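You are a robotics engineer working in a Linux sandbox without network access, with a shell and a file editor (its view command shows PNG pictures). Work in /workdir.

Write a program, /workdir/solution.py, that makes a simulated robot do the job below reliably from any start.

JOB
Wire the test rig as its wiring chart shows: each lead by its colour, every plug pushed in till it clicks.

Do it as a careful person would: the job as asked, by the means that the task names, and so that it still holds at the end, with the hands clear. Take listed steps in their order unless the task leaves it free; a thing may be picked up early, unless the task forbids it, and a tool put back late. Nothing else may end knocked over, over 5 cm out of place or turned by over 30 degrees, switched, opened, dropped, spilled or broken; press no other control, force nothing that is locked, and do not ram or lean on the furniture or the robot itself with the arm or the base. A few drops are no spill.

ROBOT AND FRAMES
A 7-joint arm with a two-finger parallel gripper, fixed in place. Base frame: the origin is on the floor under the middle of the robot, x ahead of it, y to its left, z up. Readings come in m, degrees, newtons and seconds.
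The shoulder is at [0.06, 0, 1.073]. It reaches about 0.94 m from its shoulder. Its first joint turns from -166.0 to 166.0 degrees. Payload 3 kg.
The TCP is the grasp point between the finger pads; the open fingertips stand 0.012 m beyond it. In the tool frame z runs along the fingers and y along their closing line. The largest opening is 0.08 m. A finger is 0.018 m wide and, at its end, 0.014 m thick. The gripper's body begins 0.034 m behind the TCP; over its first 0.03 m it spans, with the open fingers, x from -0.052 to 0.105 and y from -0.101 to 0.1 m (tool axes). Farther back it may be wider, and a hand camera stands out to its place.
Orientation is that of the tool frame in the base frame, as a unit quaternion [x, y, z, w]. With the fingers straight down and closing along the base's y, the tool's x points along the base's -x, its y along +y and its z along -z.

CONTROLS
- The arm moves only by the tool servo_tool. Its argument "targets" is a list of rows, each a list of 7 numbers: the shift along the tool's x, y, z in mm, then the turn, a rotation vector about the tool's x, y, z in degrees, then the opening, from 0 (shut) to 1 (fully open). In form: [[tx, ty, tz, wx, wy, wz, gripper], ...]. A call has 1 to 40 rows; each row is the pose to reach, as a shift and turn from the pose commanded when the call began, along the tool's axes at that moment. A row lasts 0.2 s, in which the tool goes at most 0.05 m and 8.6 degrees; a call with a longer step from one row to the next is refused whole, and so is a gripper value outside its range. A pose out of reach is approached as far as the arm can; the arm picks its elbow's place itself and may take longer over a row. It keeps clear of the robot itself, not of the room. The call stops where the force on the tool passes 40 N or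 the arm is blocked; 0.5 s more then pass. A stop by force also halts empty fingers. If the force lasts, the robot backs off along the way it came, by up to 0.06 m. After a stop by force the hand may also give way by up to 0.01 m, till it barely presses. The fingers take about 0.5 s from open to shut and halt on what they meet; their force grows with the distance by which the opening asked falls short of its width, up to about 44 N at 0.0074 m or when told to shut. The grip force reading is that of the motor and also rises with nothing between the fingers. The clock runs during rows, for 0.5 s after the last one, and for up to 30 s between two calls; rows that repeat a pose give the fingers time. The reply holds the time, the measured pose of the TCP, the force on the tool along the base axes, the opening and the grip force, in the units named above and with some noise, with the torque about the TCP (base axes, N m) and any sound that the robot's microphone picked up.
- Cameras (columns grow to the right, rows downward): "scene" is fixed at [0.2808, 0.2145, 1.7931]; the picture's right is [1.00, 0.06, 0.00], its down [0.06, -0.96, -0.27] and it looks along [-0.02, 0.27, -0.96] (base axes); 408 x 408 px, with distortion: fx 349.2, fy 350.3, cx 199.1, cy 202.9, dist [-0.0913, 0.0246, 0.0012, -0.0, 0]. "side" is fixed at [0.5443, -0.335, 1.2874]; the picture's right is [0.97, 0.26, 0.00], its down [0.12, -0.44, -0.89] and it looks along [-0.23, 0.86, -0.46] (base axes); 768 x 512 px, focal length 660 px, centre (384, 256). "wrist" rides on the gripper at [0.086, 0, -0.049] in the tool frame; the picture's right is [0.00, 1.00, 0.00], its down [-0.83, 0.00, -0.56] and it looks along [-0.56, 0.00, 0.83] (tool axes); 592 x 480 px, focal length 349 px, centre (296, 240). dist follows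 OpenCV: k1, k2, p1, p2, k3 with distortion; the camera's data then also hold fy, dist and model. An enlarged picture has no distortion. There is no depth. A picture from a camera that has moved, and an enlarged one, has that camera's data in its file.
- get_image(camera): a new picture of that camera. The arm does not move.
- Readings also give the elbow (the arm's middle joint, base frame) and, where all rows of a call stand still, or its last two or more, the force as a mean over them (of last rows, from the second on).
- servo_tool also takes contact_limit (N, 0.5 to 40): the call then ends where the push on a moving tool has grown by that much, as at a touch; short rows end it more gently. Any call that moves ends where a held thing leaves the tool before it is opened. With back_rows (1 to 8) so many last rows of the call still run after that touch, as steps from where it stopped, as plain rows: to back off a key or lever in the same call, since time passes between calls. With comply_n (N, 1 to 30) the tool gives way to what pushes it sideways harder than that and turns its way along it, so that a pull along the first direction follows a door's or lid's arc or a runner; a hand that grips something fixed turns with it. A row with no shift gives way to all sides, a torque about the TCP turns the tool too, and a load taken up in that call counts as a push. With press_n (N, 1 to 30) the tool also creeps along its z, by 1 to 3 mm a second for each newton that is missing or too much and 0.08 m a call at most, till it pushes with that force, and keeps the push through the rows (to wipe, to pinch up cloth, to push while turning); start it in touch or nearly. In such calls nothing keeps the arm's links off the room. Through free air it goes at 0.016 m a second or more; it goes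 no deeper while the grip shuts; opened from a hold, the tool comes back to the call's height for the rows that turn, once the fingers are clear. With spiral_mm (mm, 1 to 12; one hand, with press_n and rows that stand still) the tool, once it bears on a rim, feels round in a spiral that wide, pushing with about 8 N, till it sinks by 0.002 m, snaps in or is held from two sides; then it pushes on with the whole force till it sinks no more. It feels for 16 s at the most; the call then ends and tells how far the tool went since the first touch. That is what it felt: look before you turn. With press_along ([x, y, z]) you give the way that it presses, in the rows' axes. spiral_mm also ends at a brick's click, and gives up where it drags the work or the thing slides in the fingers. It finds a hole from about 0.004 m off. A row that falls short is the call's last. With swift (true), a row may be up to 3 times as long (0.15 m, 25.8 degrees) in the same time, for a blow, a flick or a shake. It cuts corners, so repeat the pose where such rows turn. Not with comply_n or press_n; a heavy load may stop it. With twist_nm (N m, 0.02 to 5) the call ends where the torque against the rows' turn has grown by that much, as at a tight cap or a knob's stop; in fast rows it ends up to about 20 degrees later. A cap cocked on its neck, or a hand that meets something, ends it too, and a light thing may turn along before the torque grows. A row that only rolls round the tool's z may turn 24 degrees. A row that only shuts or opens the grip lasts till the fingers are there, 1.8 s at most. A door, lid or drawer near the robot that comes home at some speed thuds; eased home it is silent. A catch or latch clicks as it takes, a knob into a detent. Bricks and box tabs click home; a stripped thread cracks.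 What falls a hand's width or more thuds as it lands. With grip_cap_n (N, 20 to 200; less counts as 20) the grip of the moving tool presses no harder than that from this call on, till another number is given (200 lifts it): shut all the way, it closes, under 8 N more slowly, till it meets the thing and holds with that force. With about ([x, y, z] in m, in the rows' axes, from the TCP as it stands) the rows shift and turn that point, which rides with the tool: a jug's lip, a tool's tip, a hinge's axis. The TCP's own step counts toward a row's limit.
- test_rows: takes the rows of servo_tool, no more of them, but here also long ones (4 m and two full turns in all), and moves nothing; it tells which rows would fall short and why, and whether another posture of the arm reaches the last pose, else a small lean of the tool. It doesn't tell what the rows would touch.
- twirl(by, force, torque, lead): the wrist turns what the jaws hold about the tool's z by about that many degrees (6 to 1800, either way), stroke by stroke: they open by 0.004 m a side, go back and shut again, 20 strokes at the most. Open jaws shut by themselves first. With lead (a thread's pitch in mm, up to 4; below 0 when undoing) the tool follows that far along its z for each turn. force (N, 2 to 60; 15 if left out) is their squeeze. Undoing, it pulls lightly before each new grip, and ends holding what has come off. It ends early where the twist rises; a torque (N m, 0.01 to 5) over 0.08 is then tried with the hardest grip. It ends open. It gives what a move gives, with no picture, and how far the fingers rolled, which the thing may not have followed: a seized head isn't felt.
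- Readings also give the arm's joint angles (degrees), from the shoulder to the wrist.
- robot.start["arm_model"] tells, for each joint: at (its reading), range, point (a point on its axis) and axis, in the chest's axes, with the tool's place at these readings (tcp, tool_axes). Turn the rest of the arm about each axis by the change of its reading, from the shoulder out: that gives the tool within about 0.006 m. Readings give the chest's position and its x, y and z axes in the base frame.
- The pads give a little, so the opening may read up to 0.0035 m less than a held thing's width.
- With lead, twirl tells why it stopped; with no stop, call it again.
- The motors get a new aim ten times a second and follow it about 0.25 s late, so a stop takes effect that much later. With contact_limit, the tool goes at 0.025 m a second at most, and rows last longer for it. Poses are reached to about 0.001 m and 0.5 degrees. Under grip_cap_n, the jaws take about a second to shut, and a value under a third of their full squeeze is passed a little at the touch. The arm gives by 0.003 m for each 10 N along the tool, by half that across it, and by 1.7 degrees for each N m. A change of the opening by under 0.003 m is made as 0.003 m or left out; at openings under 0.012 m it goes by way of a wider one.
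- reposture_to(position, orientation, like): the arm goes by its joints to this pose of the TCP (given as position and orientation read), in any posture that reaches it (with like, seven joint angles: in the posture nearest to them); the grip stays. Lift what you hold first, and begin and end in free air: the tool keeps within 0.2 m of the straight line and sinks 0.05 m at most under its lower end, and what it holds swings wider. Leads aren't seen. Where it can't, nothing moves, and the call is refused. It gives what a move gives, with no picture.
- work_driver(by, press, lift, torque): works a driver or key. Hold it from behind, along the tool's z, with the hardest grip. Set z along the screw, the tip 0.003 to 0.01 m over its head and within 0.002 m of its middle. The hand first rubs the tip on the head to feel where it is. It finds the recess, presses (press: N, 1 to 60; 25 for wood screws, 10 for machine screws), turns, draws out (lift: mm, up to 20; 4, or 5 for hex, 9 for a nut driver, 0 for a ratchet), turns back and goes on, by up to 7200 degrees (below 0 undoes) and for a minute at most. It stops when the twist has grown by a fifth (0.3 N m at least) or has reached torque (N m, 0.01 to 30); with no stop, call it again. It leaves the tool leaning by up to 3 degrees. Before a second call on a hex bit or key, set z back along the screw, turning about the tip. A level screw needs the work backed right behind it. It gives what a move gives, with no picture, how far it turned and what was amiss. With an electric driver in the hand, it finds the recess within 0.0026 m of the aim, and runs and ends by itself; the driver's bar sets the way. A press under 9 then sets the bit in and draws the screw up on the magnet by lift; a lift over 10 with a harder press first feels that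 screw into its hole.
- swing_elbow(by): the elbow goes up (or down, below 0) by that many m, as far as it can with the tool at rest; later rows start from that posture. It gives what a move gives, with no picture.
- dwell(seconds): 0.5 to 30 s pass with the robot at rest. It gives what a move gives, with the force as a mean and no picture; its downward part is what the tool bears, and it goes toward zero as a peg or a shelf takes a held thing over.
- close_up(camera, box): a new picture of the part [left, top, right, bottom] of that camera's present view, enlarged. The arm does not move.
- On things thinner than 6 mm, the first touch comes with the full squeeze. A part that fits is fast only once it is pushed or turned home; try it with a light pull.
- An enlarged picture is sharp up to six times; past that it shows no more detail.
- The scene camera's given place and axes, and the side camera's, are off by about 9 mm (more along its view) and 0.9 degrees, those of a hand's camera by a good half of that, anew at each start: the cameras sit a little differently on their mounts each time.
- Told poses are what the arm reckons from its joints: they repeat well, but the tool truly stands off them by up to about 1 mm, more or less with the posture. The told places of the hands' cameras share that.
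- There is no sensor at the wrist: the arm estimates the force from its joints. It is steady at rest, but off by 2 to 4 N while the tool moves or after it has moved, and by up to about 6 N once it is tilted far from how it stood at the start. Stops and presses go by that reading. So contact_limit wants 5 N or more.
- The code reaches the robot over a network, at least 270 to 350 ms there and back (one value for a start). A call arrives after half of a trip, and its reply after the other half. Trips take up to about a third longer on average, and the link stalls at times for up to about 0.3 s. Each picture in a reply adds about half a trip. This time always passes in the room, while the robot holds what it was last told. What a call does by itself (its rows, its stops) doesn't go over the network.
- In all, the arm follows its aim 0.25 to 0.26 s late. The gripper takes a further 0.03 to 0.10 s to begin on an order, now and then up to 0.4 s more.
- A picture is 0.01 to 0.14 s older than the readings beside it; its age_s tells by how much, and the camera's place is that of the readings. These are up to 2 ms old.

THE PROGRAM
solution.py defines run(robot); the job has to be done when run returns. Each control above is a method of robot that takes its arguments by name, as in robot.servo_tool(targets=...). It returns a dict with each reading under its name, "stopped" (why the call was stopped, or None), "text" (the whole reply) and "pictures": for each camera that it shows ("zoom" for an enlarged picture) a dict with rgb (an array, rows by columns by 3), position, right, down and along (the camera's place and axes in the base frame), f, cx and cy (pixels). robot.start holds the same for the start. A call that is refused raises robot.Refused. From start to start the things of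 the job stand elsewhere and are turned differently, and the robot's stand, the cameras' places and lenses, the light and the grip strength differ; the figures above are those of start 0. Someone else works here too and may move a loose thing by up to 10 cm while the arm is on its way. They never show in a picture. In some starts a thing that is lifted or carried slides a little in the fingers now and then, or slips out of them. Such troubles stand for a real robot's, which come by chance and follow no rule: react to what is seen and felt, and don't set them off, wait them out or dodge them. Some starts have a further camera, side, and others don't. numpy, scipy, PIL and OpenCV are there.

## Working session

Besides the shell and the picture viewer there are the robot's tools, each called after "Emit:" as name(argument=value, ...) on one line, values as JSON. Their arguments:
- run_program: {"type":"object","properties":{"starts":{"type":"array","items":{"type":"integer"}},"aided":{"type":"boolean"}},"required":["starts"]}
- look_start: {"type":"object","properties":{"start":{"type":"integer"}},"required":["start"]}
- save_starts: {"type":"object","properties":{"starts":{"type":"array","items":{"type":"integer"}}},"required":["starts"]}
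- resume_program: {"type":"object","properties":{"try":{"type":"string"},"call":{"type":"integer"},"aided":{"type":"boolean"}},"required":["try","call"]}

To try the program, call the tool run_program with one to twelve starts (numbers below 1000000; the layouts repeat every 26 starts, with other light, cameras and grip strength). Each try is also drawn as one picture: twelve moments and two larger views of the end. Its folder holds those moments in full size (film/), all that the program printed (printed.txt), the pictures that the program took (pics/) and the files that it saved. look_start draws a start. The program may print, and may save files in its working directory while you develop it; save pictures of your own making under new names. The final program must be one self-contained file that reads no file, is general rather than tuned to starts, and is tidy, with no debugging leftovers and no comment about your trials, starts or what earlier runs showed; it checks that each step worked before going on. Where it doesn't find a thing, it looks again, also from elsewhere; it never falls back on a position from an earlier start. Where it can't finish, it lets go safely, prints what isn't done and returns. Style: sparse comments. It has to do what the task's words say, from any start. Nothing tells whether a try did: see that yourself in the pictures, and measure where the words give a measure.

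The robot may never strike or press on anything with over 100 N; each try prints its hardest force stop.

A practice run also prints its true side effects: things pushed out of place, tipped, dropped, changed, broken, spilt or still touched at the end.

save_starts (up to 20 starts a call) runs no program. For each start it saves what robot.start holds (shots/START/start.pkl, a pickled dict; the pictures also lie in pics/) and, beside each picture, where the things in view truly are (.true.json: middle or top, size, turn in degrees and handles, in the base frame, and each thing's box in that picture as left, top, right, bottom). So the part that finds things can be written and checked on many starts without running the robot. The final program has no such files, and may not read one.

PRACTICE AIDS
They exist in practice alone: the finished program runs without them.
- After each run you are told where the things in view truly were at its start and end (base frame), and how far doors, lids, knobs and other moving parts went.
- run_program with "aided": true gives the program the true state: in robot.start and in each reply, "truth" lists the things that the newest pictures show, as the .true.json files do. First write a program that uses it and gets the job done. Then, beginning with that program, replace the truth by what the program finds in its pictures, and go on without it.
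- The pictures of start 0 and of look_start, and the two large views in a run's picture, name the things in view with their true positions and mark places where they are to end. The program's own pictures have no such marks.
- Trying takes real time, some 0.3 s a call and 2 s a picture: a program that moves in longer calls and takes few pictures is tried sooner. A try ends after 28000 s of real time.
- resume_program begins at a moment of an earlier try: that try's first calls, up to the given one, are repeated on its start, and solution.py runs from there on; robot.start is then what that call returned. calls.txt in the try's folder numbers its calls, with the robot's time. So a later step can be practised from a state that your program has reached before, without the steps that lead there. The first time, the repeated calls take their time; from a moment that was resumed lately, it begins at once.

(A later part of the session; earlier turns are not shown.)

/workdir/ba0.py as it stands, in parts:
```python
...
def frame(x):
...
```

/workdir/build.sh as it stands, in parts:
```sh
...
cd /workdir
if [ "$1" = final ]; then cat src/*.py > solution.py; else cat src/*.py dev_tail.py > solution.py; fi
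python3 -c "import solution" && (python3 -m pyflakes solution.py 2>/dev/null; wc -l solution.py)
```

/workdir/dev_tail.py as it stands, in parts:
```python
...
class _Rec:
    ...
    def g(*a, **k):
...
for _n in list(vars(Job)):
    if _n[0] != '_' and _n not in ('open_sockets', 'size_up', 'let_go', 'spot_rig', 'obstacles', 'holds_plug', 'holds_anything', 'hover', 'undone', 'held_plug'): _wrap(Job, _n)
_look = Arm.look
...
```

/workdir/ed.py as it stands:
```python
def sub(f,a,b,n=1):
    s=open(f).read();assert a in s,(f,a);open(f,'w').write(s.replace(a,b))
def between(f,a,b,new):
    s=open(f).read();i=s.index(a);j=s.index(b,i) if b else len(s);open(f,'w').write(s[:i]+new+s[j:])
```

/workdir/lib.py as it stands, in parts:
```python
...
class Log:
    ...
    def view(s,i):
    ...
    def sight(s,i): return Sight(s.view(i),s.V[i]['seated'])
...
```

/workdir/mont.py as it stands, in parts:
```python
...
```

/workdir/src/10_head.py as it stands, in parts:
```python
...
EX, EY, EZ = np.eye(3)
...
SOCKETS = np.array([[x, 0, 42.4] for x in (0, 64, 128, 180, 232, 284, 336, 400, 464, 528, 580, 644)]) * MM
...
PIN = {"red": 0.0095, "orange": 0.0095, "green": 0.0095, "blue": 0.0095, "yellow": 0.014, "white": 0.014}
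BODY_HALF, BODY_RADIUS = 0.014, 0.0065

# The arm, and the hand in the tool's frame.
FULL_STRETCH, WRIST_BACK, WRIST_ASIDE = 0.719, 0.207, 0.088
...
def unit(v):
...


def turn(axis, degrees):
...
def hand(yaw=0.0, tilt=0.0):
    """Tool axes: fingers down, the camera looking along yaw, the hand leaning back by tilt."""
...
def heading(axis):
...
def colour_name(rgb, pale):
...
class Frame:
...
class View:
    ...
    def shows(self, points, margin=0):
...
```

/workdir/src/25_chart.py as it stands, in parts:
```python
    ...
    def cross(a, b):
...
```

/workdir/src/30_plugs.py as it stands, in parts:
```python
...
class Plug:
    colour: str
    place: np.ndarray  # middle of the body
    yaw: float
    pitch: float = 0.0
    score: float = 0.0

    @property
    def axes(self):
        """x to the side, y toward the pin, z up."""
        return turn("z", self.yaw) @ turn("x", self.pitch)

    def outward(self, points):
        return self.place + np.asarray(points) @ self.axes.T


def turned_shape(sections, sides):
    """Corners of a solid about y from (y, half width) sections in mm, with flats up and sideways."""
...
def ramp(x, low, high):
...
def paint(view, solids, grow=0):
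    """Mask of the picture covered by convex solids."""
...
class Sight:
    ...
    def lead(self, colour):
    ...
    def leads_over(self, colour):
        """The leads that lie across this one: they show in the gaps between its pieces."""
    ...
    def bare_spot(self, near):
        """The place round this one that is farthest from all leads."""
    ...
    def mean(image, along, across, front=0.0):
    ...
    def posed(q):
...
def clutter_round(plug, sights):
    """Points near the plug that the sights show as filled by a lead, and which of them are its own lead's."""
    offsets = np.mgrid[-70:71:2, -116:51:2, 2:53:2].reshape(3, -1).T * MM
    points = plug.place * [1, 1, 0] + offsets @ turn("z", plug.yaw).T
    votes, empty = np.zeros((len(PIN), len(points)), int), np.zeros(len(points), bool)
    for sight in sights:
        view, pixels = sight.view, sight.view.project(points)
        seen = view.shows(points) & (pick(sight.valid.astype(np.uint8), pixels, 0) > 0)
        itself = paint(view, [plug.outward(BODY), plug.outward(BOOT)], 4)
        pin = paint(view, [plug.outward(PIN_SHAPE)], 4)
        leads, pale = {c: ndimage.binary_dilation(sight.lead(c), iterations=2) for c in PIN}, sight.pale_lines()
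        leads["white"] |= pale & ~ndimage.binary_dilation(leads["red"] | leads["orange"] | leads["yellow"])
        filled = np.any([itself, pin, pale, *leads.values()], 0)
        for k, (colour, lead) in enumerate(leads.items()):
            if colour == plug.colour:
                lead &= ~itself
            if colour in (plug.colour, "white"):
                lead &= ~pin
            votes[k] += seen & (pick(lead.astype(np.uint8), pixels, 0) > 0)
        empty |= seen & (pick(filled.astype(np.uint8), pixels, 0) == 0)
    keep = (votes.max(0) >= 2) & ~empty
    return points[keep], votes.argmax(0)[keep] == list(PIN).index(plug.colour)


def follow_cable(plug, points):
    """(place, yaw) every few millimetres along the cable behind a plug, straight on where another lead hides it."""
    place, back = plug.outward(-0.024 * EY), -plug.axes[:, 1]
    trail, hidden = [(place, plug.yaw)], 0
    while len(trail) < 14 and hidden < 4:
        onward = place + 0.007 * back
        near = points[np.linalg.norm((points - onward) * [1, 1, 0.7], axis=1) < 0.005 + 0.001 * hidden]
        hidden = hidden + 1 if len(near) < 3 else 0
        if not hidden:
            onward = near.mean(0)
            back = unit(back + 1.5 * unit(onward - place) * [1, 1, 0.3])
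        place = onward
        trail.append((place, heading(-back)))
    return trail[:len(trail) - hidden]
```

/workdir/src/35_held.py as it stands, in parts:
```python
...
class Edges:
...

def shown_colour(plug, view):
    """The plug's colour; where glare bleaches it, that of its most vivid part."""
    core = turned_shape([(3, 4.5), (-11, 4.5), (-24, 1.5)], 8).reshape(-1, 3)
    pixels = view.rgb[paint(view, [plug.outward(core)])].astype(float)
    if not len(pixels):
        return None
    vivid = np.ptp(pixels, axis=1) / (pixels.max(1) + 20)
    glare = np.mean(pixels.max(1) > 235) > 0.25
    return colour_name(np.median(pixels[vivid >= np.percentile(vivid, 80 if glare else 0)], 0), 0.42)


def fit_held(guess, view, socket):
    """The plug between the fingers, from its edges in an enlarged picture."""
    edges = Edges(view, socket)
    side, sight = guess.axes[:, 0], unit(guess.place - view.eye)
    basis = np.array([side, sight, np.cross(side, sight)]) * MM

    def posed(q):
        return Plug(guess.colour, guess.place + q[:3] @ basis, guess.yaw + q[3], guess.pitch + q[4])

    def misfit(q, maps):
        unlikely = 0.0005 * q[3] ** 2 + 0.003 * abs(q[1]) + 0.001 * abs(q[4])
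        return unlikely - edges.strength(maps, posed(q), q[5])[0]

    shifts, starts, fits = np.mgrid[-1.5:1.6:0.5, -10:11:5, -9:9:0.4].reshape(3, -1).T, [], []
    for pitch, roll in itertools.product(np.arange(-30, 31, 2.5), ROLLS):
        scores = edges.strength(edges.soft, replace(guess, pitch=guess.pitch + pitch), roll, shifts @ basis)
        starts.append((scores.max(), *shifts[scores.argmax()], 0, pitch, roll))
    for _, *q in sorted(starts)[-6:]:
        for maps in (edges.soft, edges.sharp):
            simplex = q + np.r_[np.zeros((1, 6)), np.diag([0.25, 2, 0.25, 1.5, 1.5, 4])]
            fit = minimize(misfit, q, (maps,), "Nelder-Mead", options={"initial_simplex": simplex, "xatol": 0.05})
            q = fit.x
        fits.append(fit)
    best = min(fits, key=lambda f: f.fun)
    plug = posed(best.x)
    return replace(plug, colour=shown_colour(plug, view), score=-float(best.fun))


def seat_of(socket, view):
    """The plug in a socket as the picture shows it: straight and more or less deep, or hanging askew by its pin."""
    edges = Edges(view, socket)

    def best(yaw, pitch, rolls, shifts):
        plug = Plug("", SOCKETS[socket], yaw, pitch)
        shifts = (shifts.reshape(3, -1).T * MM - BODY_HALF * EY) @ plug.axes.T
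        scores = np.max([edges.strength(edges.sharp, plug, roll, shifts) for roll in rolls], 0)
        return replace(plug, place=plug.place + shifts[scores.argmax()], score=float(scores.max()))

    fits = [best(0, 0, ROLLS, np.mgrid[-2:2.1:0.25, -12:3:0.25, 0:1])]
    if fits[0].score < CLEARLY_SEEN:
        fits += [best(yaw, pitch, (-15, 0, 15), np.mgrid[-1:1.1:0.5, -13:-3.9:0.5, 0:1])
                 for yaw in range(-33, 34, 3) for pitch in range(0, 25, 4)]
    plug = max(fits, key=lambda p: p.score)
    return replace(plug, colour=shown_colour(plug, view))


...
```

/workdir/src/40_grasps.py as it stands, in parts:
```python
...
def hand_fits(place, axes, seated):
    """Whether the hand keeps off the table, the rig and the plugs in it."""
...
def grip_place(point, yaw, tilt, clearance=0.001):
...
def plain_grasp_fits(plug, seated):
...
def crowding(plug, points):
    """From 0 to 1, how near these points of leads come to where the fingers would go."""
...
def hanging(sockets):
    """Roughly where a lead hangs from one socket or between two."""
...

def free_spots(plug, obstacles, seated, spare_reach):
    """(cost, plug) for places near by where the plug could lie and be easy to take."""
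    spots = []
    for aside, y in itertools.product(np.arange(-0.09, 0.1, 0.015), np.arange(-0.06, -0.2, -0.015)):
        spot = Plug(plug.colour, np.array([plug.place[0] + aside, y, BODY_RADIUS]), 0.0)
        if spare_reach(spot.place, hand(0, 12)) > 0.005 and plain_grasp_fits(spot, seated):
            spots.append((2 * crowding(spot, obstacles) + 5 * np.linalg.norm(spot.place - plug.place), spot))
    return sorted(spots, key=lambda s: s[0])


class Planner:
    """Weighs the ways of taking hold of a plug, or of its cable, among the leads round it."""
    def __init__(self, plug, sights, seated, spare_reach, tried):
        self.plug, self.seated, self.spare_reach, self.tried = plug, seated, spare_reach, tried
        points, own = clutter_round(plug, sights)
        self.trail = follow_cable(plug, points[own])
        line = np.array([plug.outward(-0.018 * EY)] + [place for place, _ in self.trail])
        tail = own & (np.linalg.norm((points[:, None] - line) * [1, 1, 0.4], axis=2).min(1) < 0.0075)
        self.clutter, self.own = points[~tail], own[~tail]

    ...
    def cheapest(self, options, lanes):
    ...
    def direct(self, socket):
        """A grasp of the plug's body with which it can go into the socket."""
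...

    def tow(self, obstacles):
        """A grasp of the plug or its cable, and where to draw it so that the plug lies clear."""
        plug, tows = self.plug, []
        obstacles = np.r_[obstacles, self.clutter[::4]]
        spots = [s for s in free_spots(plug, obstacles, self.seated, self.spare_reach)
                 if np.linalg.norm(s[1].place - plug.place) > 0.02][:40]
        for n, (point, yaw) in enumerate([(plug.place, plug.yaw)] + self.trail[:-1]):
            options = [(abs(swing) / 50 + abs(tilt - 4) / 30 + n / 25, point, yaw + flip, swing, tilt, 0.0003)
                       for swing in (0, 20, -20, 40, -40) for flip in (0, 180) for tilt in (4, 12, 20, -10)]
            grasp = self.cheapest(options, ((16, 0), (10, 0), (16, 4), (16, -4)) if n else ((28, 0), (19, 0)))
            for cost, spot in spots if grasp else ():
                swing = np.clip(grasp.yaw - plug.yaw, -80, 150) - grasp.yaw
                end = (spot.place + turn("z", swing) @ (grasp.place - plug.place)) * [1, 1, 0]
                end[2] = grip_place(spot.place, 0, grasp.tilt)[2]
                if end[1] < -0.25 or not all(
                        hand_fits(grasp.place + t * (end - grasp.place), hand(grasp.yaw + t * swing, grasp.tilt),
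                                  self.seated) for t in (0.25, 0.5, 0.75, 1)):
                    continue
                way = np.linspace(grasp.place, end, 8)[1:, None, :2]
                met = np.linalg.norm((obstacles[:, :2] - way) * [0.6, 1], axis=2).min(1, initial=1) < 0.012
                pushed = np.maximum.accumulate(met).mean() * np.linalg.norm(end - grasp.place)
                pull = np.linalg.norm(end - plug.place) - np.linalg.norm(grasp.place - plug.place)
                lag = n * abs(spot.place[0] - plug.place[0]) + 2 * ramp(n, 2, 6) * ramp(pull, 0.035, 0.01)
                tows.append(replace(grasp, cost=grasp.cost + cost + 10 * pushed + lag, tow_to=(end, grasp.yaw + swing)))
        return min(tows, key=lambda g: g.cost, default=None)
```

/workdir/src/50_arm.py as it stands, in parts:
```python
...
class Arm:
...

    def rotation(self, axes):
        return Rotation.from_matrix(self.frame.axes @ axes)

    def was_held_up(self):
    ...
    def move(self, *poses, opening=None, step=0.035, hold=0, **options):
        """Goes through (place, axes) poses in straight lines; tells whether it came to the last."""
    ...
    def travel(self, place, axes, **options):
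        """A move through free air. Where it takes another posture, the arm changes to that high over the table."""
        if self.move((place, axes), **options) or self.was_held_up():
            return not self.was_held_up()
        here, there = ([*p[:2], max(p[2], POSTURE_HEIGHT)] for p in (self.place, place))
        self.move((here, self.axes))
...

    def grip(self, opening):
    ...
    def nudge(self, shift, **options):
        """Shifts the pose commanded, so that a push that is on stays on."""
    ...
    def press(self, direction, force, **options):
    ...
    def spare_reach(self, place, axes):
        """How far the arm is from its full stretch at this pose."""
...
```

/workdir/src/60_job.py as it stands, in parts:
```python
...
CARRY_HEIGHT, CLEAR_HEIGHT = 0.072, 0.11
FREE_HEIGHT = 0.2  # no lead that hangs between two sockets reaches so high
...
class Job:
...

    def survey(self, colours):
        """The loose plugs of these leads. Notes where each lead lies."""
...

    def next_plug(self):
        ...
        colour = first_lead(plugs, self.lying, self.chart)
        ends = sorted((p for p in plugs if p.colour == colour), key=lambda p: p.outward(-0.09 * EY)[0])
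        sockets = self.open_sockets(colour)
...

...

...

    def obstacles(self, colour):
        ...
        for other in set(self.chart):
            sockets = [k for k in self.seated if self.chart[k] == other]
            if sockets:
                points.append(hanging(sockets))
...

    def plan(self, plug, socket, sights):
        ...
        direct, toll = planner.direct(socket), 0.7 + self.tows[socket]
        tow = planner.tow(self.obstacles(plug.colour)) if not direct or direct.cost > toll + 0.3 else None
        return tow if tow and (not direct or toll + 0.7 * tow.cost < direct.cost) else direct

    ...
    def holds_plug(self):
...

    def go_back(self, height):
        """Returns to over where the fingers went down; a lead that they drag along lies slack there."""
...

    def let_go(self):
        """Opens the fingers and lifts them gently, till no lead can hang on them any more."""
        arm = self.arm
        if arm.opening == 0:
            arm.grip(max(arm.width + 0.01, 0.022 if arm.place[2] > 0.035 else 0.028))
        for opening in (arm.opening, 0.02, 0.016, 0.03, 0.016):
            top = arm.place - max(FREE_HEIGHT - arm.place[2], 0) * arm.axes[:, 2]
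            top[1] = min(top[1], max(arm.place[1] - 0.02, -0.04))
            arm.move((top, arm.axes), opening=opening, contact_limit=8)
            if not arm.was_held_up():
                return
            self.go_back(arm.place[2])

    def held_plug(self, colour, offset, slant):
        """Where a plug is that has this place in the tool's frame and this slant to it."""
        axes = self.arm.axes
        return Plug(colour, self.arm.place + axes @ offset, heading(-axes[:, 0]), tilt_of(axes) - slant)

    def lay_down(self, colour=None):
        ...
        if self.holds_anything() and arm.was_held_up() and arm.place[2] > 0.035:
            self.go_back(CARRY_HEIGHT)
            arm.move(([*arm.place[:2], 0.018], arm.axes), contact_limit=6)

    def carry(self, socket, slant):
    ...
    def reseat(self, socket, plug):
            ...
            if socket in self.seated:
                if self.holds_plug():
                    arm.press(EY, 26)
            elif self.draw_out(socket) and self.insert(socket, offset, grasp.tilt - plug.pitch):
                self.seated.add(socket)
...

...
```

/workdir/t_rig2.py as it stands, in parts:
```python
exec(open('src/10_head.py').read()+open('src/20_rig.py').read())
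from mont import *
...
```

View /workdir/v/a.png

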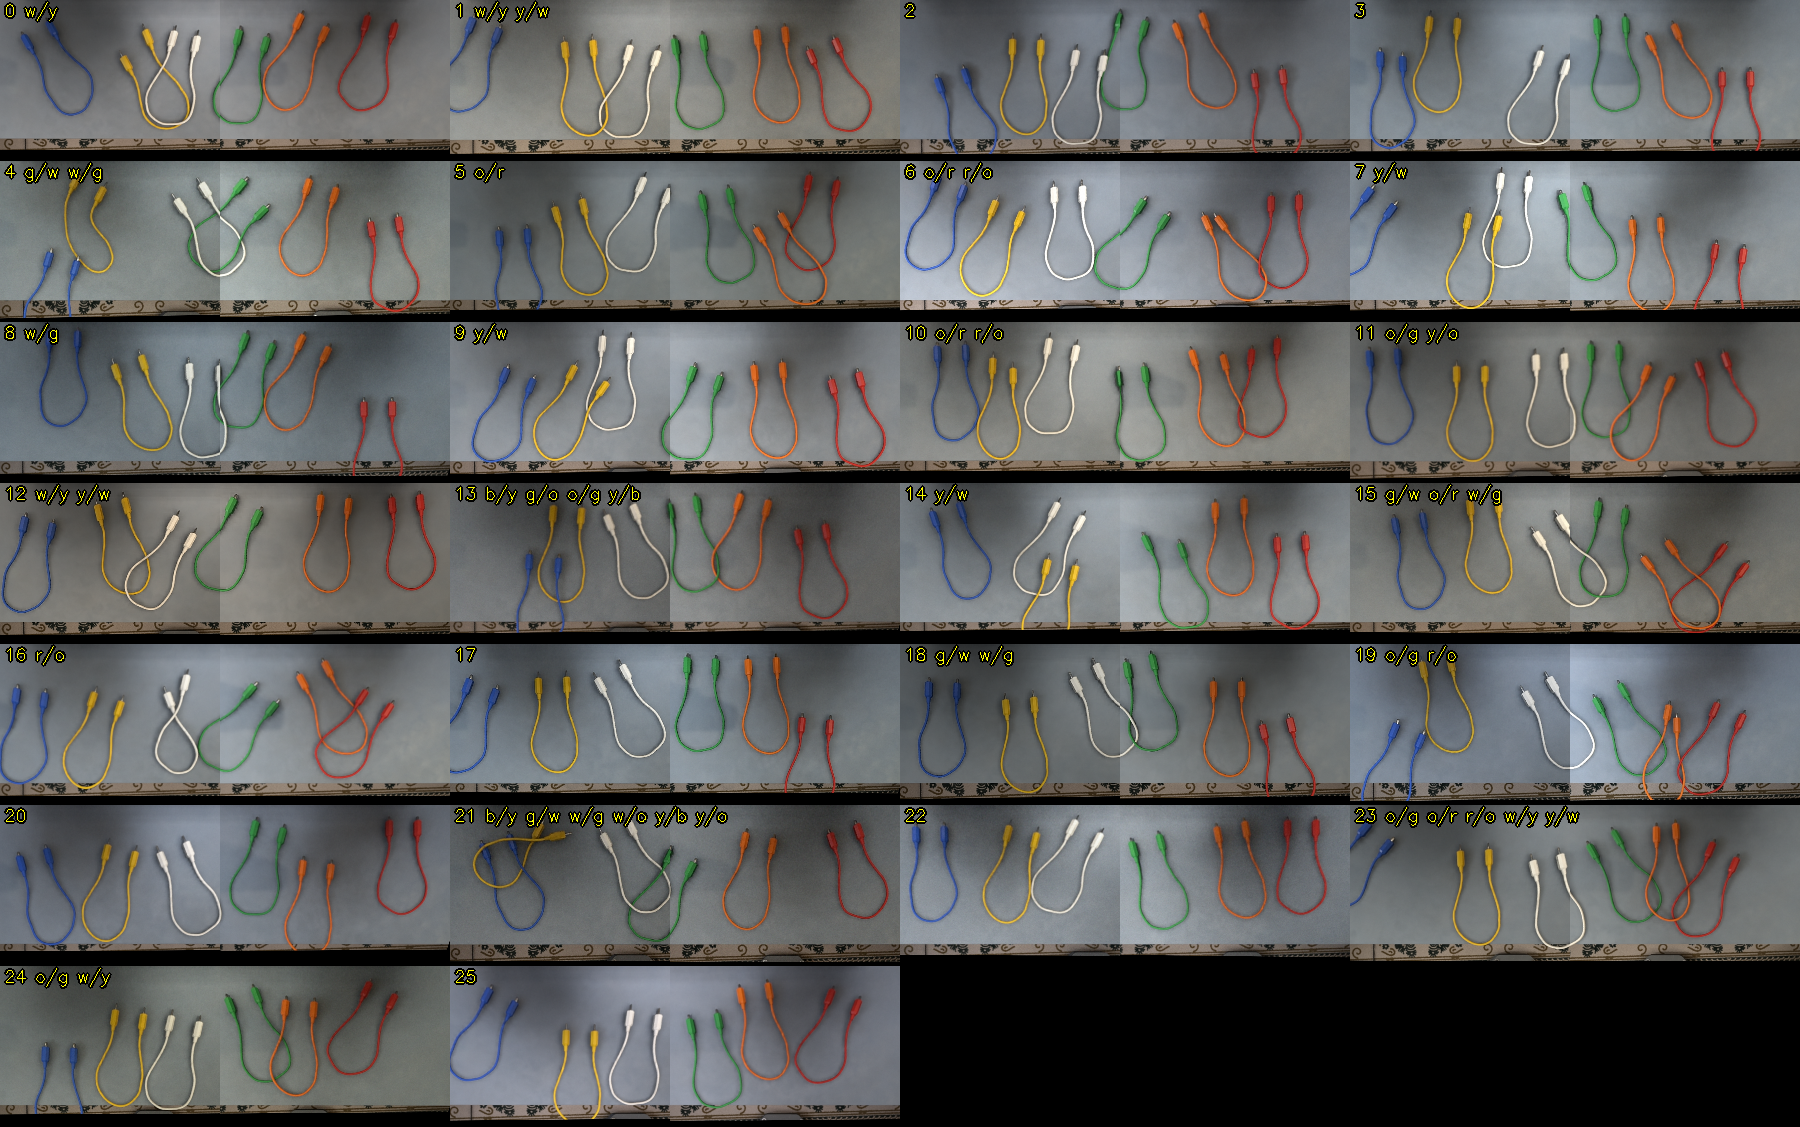

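```bash
cd /workdir && python3 - <<'E'
from ed import *
between('src/30_plugs.py','    def leads_over(self','    def bare_spot(self','')
E
cat > t23.py <<'E'
from lib import *
import sys
def reach(L):
    F=Frame(L.V[-1]['origin'],L.V[-1]['yaw']);sh=np.array([0.06,0,1.073])
    def f(place,axes):
        along=F.axes@axes[:,2];w=F.outward(place)-WRIST_BACK*along-sh
        return FULL_STRETCH-np.hypot(w@along,np.linalg.norm(np.cross(w,along))-WRIST_ASIDE)
    return f
CH='blue yellow blue yellow white green orange white green orange red red'.split()
def obst(seated): return np.concatenate([np.zeros((0,3))]+[hanging(s) for c in PIN for s in [[k for k in seated if CH[k]==c]] if s])
def sh(g): return g and f'{(g.place*1000).round().astype(int).tolist()} y{g.yaw:.0f} c{g.cost:.1f}'+(f' -> {(g.tow_to[0]*1000).round().astype(int).tolist()[:2]} y{g.tow_to[1]:.0f}' if g.tow_to else '')
if __name__=='__main__':
  L=Log('runs/'+sys.argv[1]);lo,hi=int(sys.argv[2]),int(sys.argv[3])
  for name,n,a,r in L.ev:
    if name=='plan' and lo<=n<=hi and len(a[3])>2:
        S=[L.sight(v[1]) for v in a[3]];plug=Plug(**a[1][1]);seated=L.V[a[3][0][1]]['seated']
        P=Planner(plug,S,seated,reach(L),[])
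        print(n,(plug.place*1000).round().astype(int).tolist(),round(plug.yaw),'trail',len(P.trail),(P.trail[-1][0]*1000).round().astype(int).tolist(),'dir',sh(P.direct(a[2])),'tow',sh(P.tow(obst(seated))))
E
python3 t23.py 029_start307 351 560; python3 t23.py 029_start299 280 482; python3 t19.py 029_start307 357 418 >/dev/null; python3 -c "
import cv2;im=cv2.imread('/workdir/v/a.png');cv2.imwrite('/workdir/v/a.png',cv2.resize(im,None,fx=.7,fy=.7,interpolation=cv2.INTER_AREA))"
```

```text
357 [396, -129, 7] -75 trail 8 [328, -141, 2] dir [393, -132, 15] y-75 c11.1 tow [396, -129, 13] y65 c9.7 -> [426, -195] y140
377 [410, -111, 8] -64 trail 8 [345, -138, 5] dir [413, -113, 14] y-64 c4.7 tow [409, -111, 13] y-44 c6.4 -> [425, -90] y20
400 [412, -113, 8] -67 trail 9 [339, -138, 5] dir [413, -109, 14] y-67 c8.6 tow [413, -112, 14] y133 c7.6 -> [502, -164] y150
418 [408, -71, 9] -26 trail 14 [359, -144, 3] dir [407, -73, 15] y-26 c4.9 tow [349, -120, 13] y-49 c5.1 -> [361, -249] y-23
441 [406, -101, 10] -50 trail 9 [339, -122, 6] dir [401, -106, 16] y-50 c5.8 tow [406, -101, 15] y-30 c6.9 -> [316, -195] y20
473 [407, -108, 11] -52 trail 10 [343, -121, 8] dir [406, -108, 17] y-42 c5.6 tow [406, -108, 16] y-52 c6.4 -> [317, -195] y0
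514 [405, -135, 10] -81 trail 9 [347, -113, 20] dir [398, -133, 18] y-71 c12.8 tow [405, -135, 15] y79 c9.2 -> [420, -195] y150
537 [416, -145, 9] -77 trail 10 [351, -122, 19] dir [408, -143, 15] y-77 c12.7 tow [373, -152, 25] y75 c6.6 -> [336, -238] y150
556 [410, -132, 8] -80 trail 11 [331, -120, 21] dir [414, -131, 14] y-60 c15.6 tow [366, -133, 25] y67 c11.7 -> [404, -239] y147
303 [109, -67, 8] 4 trail 14 [114, -179, 6] dir [109, -71, 15] y4 c0.0 tow [109, -68, 14] y4 c0.1 -> [109, -90] y0
330 [505, -170, 7] -70 trail 14 [405, -172, 6] dir [502, -172, 15] y-70 c0.1 tow [505, -170, 13] y-70 c0.1 -> [505, -150] y0
354 [464, -196, 9] -127 trail 14 [462, -116, 20] dir None tow [464, -196, 14] y53 c0.4 -> [389, -195] y150
371 [511, -144, 8] -69 trail 5 [468, -156, 9] dir [508, -145, 14] y-69 c0.4 tow [510, -144, 13] y-69 c0.8 -> [481, -195] y0
422 [331, -84, 9] -116 trail 5 [294, -58, 4] dir None tow [331, -85, 15] y24 c8.6 -> [316, -195] y140
446 [355, -136, 9] -91 trail 5 [311, -129, 4] dir [352, -137, 14] y-71 c9.6 tow [324, -136, 13] y69 c6.4 -> [350, -225] y150
462 [352, -140, 9] -96 trail 5 [309, -130, 4] dir [353, -141, 16] y-76 c8.2 tow [353, -140, 14] y84 c7.2 -> [382, -180] y150
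480 [354, -144, 10] -91 trail 5 [310, -137, 4] dir [356, -144, 16] y-71 c9.4 tow [355, -144, 15] y89 c8.0 -> [384, -180] y150
```

View /workdir/v/a.png

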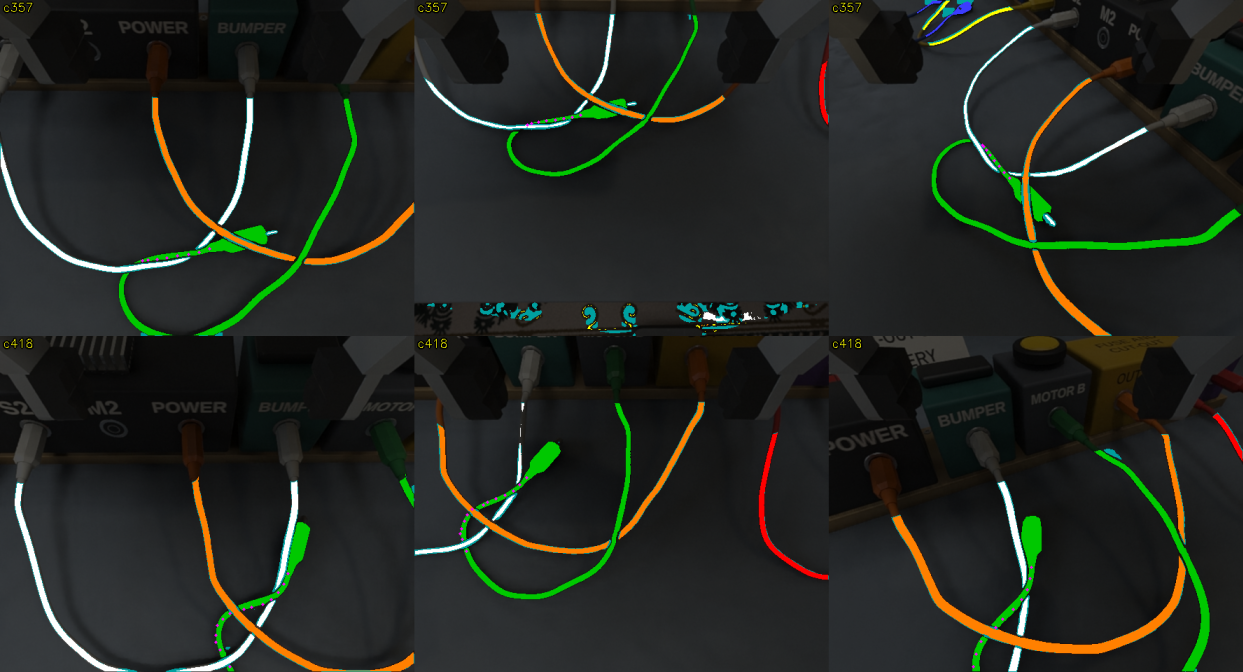

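```bash
cd /workdir && cp -r src src_bak2 && python3 - <<'E'
from ed import *
f='src/30_plugs.py'
between(f,'def follow_cable(',None,'''def follow_cable(plug, points, count):
    """(place, yaw) every few millimetres along the cable behind a plug, from the points of its lead."""
    place, back = plug.outward(-0.024 * EY), -plug.axes[:, 1]
    trail = [(place, plug.yaw)]
    points = points[(np.abs((points - plug.place) @ plug.axes) > [0.012, 0.024, 0.02]).any(1)]
    while len(trail) < count:
        points = points[np.linalg.norm((points - place + 0.004 * back) * [1, 1, 0.4], axis=1) > 0.007]
        gaps = np.linalg.norm((points - place - 0.007 * back) * [1, 1, 0.7], axis=1)
        gaps[(points - place) @ back < -0.005] = 1
        if np.sum(gaps < 0.025) < 4:
            break
        onward = points[gaps <= max(0.005, np.sort(gaps)[3])].mean(0)
        place, back = onward, unit(back + 1.5 * unit(onward - place) * [1, 1, 0.3])
        trail.append((place, heading(-back)))
    return trail


''')
sub(f,'np.mgrid[-70:71:2, -116:51:2, 2:53:2]','np.mgrid[-90:91:2, -140:51:2, 2:53:2]')

f='src/35_held.py'
sub(f,'''def shown_colour(plug, view):
    """The plug's colour; where glare bleaches it, that of its most vivid part."""
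    core = turned_shape([(3, 4.5), (-11, 4.5), (-24, 1.5)], 8).reshape(-1, 3)
    pixels = view.rgb[paint(view, [plug.outward(core)])].astype(float)
    if not len(pixels):
        return None
    vivid = np.ptp(pixels, axis=1) / (pixels.max(1) + 20)
    glare = np.mean(pixels.max(1) > 235) > 0.25
    return colour_name(np.median(pixels[vivid >= np.percentile(vivid, 80 if glare else 0)], 0), 0.42)
''','''def as_shown(plug, view):
    """The plug with the colour that it shows. Glare bleaches colour and edges, and is allowed for in both."""
    core = turned_shape([(3, 4.5), (-11, 4.5), (-24, 1.5)], 8).reshape(-1, 3)
    pixels = view.rgb[paint(view, [plug.outward(core)])].astype(float)
    if not len(pixels):
        return replace(plug, colour=None)
    vivid = np.ptp(pixels, axis=1) / (pixels.max(1) + 20)
    glare = np.mean(pixels.max(1) > 235)
    colour = colour_name(np.median(pixels[vivid >= np.percentile(vivid, 80 if glare > 0.25 else 0)], 0), 0.42)
    return replace(plug, colour=colour, score=plug.score * (1 + 0.7 * ramp(glare, 0.4, 0.9)))
''')
sub(f,'''    plug = posed(best.x)
    return replace(plug, colour=shown_colour(plug, view), score=-float(best.fun))
''','''    return as_shown(replace(posed(best.x), score=-float(best.fun)), view)
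''')
sub(f,'''    plug = max(fits, key=lambda p: p.score)
    return replace(plug, colour=shown_colour(plug, view))
''','''    return as_shown(max(fits, key=lambda p: p.score), view)
''')

f='src/40_grasps.py'
sub(f,'follow_cable(plug, points[own])','follow_cable(plug, points[own], 21)')
sub(f,'''def free_spots(''','''def from_the_left(ends, points):
    """A lead's plugs in the order of their sockets that leaves no loop in it."""
    if len(ends) < 2 or not len(points):
        return ends
    right = np.cross((ends[0].place + ends[1].place) / 2 - points.mean(0), EZ)
    return sorted(ends, key=lambda plug: follow_cable(plug, points + 0.005 * EZ, 10)[-1][0] @ right)


def free_spots(''')
between(f,'    def tow(self',None,'''    def swings(self, grasp, length, spots):
        """(cost, place, yaw) for the hand to bring the plug to each spot, as if this length of cable were stiff."""
        plug = self.plug
        yaw = np.clip(grasp.yaw - plug.yaw, -80, 150)
        for cost, spot in spots:
            end = spot.place + turn("z", yaw - grasp.yaw) @ (grasp.place - plug.place)
            pull = np.linalg.norm(end - plug.place) - np.linalg.norm(grasp.place - plug.place)
            lag = 140 * max(length - 0.017, 0) * abs(spot.place[0] - plug.place[0])
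            yield cost + lag + 2 * ramp(length, 0.03, 0.06) * ramp(pull, 0.035, 0.01), end, yaw

    def hauls(self, grasp, length, bend, obstacles):
        """(cost, place, yaw) for the hand to draw this length of cable out straight, with the plug in its wake."""
        for x, y in itertools.product(grasp.place[0] + np.arange(-0.15, 0.16, 0.03), (-0.19, -0.22, -0.25)):
            end = np.array([x, y, BODY_RADIUS])
            along = unit((bend - end) * [1, 1, 0])
            spot = Plug(self.plug.colour, end + length * along, heading(along))
            cost = 2 * crowding(spot, obstacles) + 0.6 * (not plain_grasp_fits(spot, self.seated))
            short = max(length + 0.02 - np.linalg.norm(bend - end), 0)
            yield cost + 0.5 + 20 * short + 3 * np.linalg.norm(end - grasp.place), end, grasp.yaw

    def tow(self, obstacles, anchors):
        """A grasp of the plug or its cable, and where to draw it so that the plug lies clear."""
        plug, tows = self.plug, []
        obstacles = np.r_[obstacles, self.clutter[::4]]
        spots = [s for s in free_spots(plug, obstacles, self.seated, self.spare_reach)
                 if np.linalg.norm(s[1].place - plug.place) > 0.02][:40]
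        holds = [(plug.place, plug.yaw)] + self.trail[:-1]
        line = np.array([point for point, _ in holds])
        for n, (point, yaw) in enumerate(holds):
            options = [(abs(swing) / 50 + abs(tilt - 4) / 30 + n / 25, point, yaw + flip, swing, tilt, 0.0003)
                       for swing in (0, 20, -20, 40, -40) for flip in (0, 180) for tilt in (4, 12, 20, -10)]
            grasp = self.cheapest(options, ((16, 0), (10, 0), (16, 4), (16, -4)) if n else ((28, 0), (19, 0)))
            if not grasp:
                continue
            length = np.linalg.norm(np.diff(line[:n + 1], axis=0), axis=1).sum()
            moves = list(self.swings(grasp, length, spots)) if length < 0.11 else []
            moves += self.hauls(grasp, length, line[:n].mean(0), obstacles) if length > 0.05 else []
            for cost, end, last_yaw in moves:
                end[2] = grip_place(BODY_RADIUS * EZ, 0, grasp.tilt)[2]
                way = np.linspace(grasp.place, end, 8)[1:, None, :2]
                met = np.linalg.norm((obstacles[:, :2] - way) * [0.6, 1], axis=2).min(1, initial=1) < 0.012
                cost += 10 * np.maximum.accumulate(met).mean() * np.linalg.norm(end - grasp.place)
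                cost += sum(30 * max(np.linalg.norm(end - SOCKETS[k]) + length - LEAD_LENGTH, 0) for k in anchors)
                tows.append(replace(grasp, cost=grasp.cost + cost, tow_to=(end, last_yaw)))
        return next(filter(self.has_room, sorted(tows, key=lambda g: g.cost)), None)

    def has_room(self, tow):
        end, yaw = tow.tow_to
        return end[1] > -0.251 and self.spare_reach(end, hand(yaw, tow.tilt)) > 0 and all(
            hand_fits(tow.place + t * (end - tow.place), hand(tow.yaw + t * (yaw - tow.yaw), tow.tilt), self.seated)
            for t in (0.25, 0.5, 0.75, 1))


''')
sub('src/10_head.py','BODY_HALF, BODY_RADIUS = 0.014, 0.0065\n','BODY_HALF, BODY_RADIUS, LEAD_LENGTH = 0.014, 0.0065, 0.37\n')

f='src/50_arm.py'
sub(f,'''    def rotation(self''','''    @property
    def force(self):
        return np.array(self.reply["ft_force"]) @ self.frame.axes

    def rotation(self''')
sub(f,'''        if self.move((place, axes), **options) or self.was_held_up():''','''        if self.was_held_up():
            options["contact_limit"] = 15
        if self.move((place, axes), **options) or self.was_held_up():''')

f='src/60_job.py'
sub(f,'sorted((p for p in plugs if p.colour == colour), key=lambda p: p.outward(-0.09 * EY)[0])','from_the_left([p for p in plugs if p.colour == colour], self.lying[colour])')
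sub(f,'''        tow = planner.tow(self.obstacles(plug.colour)) if not direct or direct.cost > toll + 0.3 else None
''','''        if direct and direct.cost < toll + 0.3:
            return direct
        tow = planner.tow(self.obstacles(plug.colour), self.filled_sockets(plug.colour))
''')
sub(f,'''            sockets = [k for k in self.seated if self.chart[k] == other]
''','''            sockets = self.filled_sockets(other)
''')
sub(f,'''    def survey(self''','''    def filled_sockets(self, colour):
        return [k for k in self.seated if self.chart[k] == colour]

    def survey(self''')
sub(f,'''                if self.holds_plug():
                    arm.press(EY, 26)
''','''                for force in (12, 24):
                    if self.holds_plug():
                        arm.press(EY, force)
''')
between(f,'    def go_back(self','    def held_plug(self','''    def let_go(self):
        """Opens the fingers and lifts them gently. If a lead is caught on them, they give way and slip it off."""
        arm = self.arm
        if arm.opening == 0:
            arm.grip(max(arm.width + 0.01, 0.022 if arm.place[2] > 0.035 else 0.028))
        for aside in (0, 0, 0.04, -0.08, 0.1, -0.12, 0.06, 0):
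            top = arm.place - max(FREE_HEIGHT - arm.place[2], 0) * arm.axes[:, 2]
            top[1] = min(top[1], max(arm.place[1] - 0.02, -0.04))
            arm.move((top, arm.axes), contact_limit=8)
            if not arm.was_held_up():
                return
            pull = arm.force * [1, 1, 0]
            way = 0.04 * pull / max(np.linalg.norm(pull), 4) + aside * arm.axes[:, 1]
            for shift in (-0.012 * EZ, way / 2, way / 2):
                if hand_fits(arm.place + shift - 0.012 * EZ, arm.axes, self.seated):
                    arm.nudge(shift, contact_limit=10)

''')
sub(f,'''            self.go_back(CARRY_HEIGHT)
            arm.move(([*arm.place[:2], 0.018], arm.axes), contact_limit=6)
''','''            over = np.array([*self.entry.place[:2], CARRY_HEIGHT])
            arm.nudge(0.008 * unit(over - arm.place), step=0.003)
            arm.move(([*arm.place[:2], CARRY_HEIGHT], arm.axes), (over, self.entry.axes), contact_limit=9)
            arm.move(([*arm.place[:2], 0.018], arm.axes), contact_limit=6)
''')
sub('dev_tail.py',"'open_sockets',","'open_sockets', 'filled_sockets',")
E
./build.sh; awk 'length>120' src/*.py; time python3 t23.py 029_start307 351 560; python3 t23.py 029_start299 400 482
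```

```text
1548 solution.pyTraceback (most recent call last):
  File "/workdir/t23.py", line 18, in <module>
    print(n,(plug.place*1000).round().astype(int).tolist(),round(plug.yaw),'trail',len(P.trail),(P.trail[-1][0]*1000).round().astype(int).tolist(),'dir',sh(P.direct(a[2])),'tow',sh(P.tow(obst(seated))))
                                                                                                                                                                                     ~~~~~^^^^^^^^^^^^^^
TypeError: Planner.tow() missing 1 required positional argument: 'anchors'

real	0m1.393s
user	0m1.638s
sys	0m0.208s
Traceback (most recent call last):
  File "/workdir/t23.py", line 18, in <module>
    print(n,(plug.place*1000).round().astype(int).tolist(),round(plug.yaw),'trail',len(P.trail),(P.trail[-1][0]*1000).round().astype(int).tolist(),'dir',sh(P.direct(a[2])),'tow',sh(P.tow(obst(seated))))
                                                                                                                                                                                     ~~~~~^^^^^^^^^^^^^^
TypeError: Planner.tow() missing 1 required positional argument: 'anchors'
```

```bash
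cd /workdir && ls && wc -l src/*.py && cat build.sh && cat t23.py
```

```text
ba0.py
ba1.py
ba2.py
base.py
build.sh
dev_tail.py
ed.py
ends.py
held.py
lib.py
mont.py
pics
resume.py
runs
shots
show.py
solution.py
src
src_bak1
src_bak2
start0
t10.py
t11.py
t12.py
t13.py
t14.py
t15.py
t16.py
t17.py
t18.py
t19.py
t2.py
t20.py
t21.py
t22.py
t23.py
t3.py
t4.py
t5.py
t6.py
t7.py
t8.py
t9.py
t_plug.py
t_rig.py
t_rig2.py
tr.sh
trace.txt
v
x_cal.py
x_creep.py
x_drop.py
x_hook.py
x_seat.py
y0.pkl
y1.pkl
  134 src/10_head.py
  118 src/20_rig.py
   48 src/25_chart.py
  273 src/30_plugs.py
   98 src/35_held.py
  215 src/40_grasps.py
  155 src/50_arm.py
  421 src/60_job.py
 1462 total
#!/bin/sh
cd /workdir
if [ "$1" = final ]; then cat src/*.py > solution.py; else cat src/*.py dev_tail.py > solution.py; fi
python3 -c "import solution" && (python3 -m pyflakes solution.py 2>/dev/null; wc -l solution.py)
from lib import *
import sys
def reach(L):
    F=Frame(L.V[-1]['origin'],L.V[-1]['yaw']);sh=np.array([0.06,0,1.073])
    def f(place,axes):
        along=F.axes@axes[:,2];w=F.outward(place)-WRIST_BACK*along-sh
        return FULL_STRETCH-np.hypot(w@along,np.linalg.norm(np.cross(w,along))-WRIST_ASIDE)
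    return f
CH='blue yellow blue yellow white green orange white green orange red red'.split()
def obst(seated): return np.concatenate([np.zeros((0,3))]+[hanging(s) for c in PIN for s in [[k for k in seated if CH[k]==c]] if s])
def sh(g): return g and f'{(g.place*1000).round().astype(int).tolist()} y{g.yaw:.0f} c{g.cost:.1f}'+(f' -> {(g.tow_to[0]*1000).round().astype(int).tolist()[:2]} y{g.tow_to[1]:.0f}' if g.tow_to else '')
if __name__=='__main__':
  L=Log('runs/'+sys.argv[1]);lo,hi=int(sys.argv[2]),int(sys.argv[3])
  for name,n,a,r in L.ev:
    if name=='plan' and lo<=n<=hi and len(a[3])>2:
        S=[L.sight(v[1]) for v in a[3]];plug=Plug(**a[1][1]);seated=L.V[a[3][0][1]]['seated']
        P=Planner(plug,S,seated,reach(L),[])
        print(n,(plug.place*1000).round().astype(int).tolist(),round(plug.yaw),'trail',len(P.trail),(P.trail[-1][0]*1000).round().astype(int).tolist(),'dir',sh(P.direct(a[2])),'tow',sh(P.tow(obst(seated))))
```

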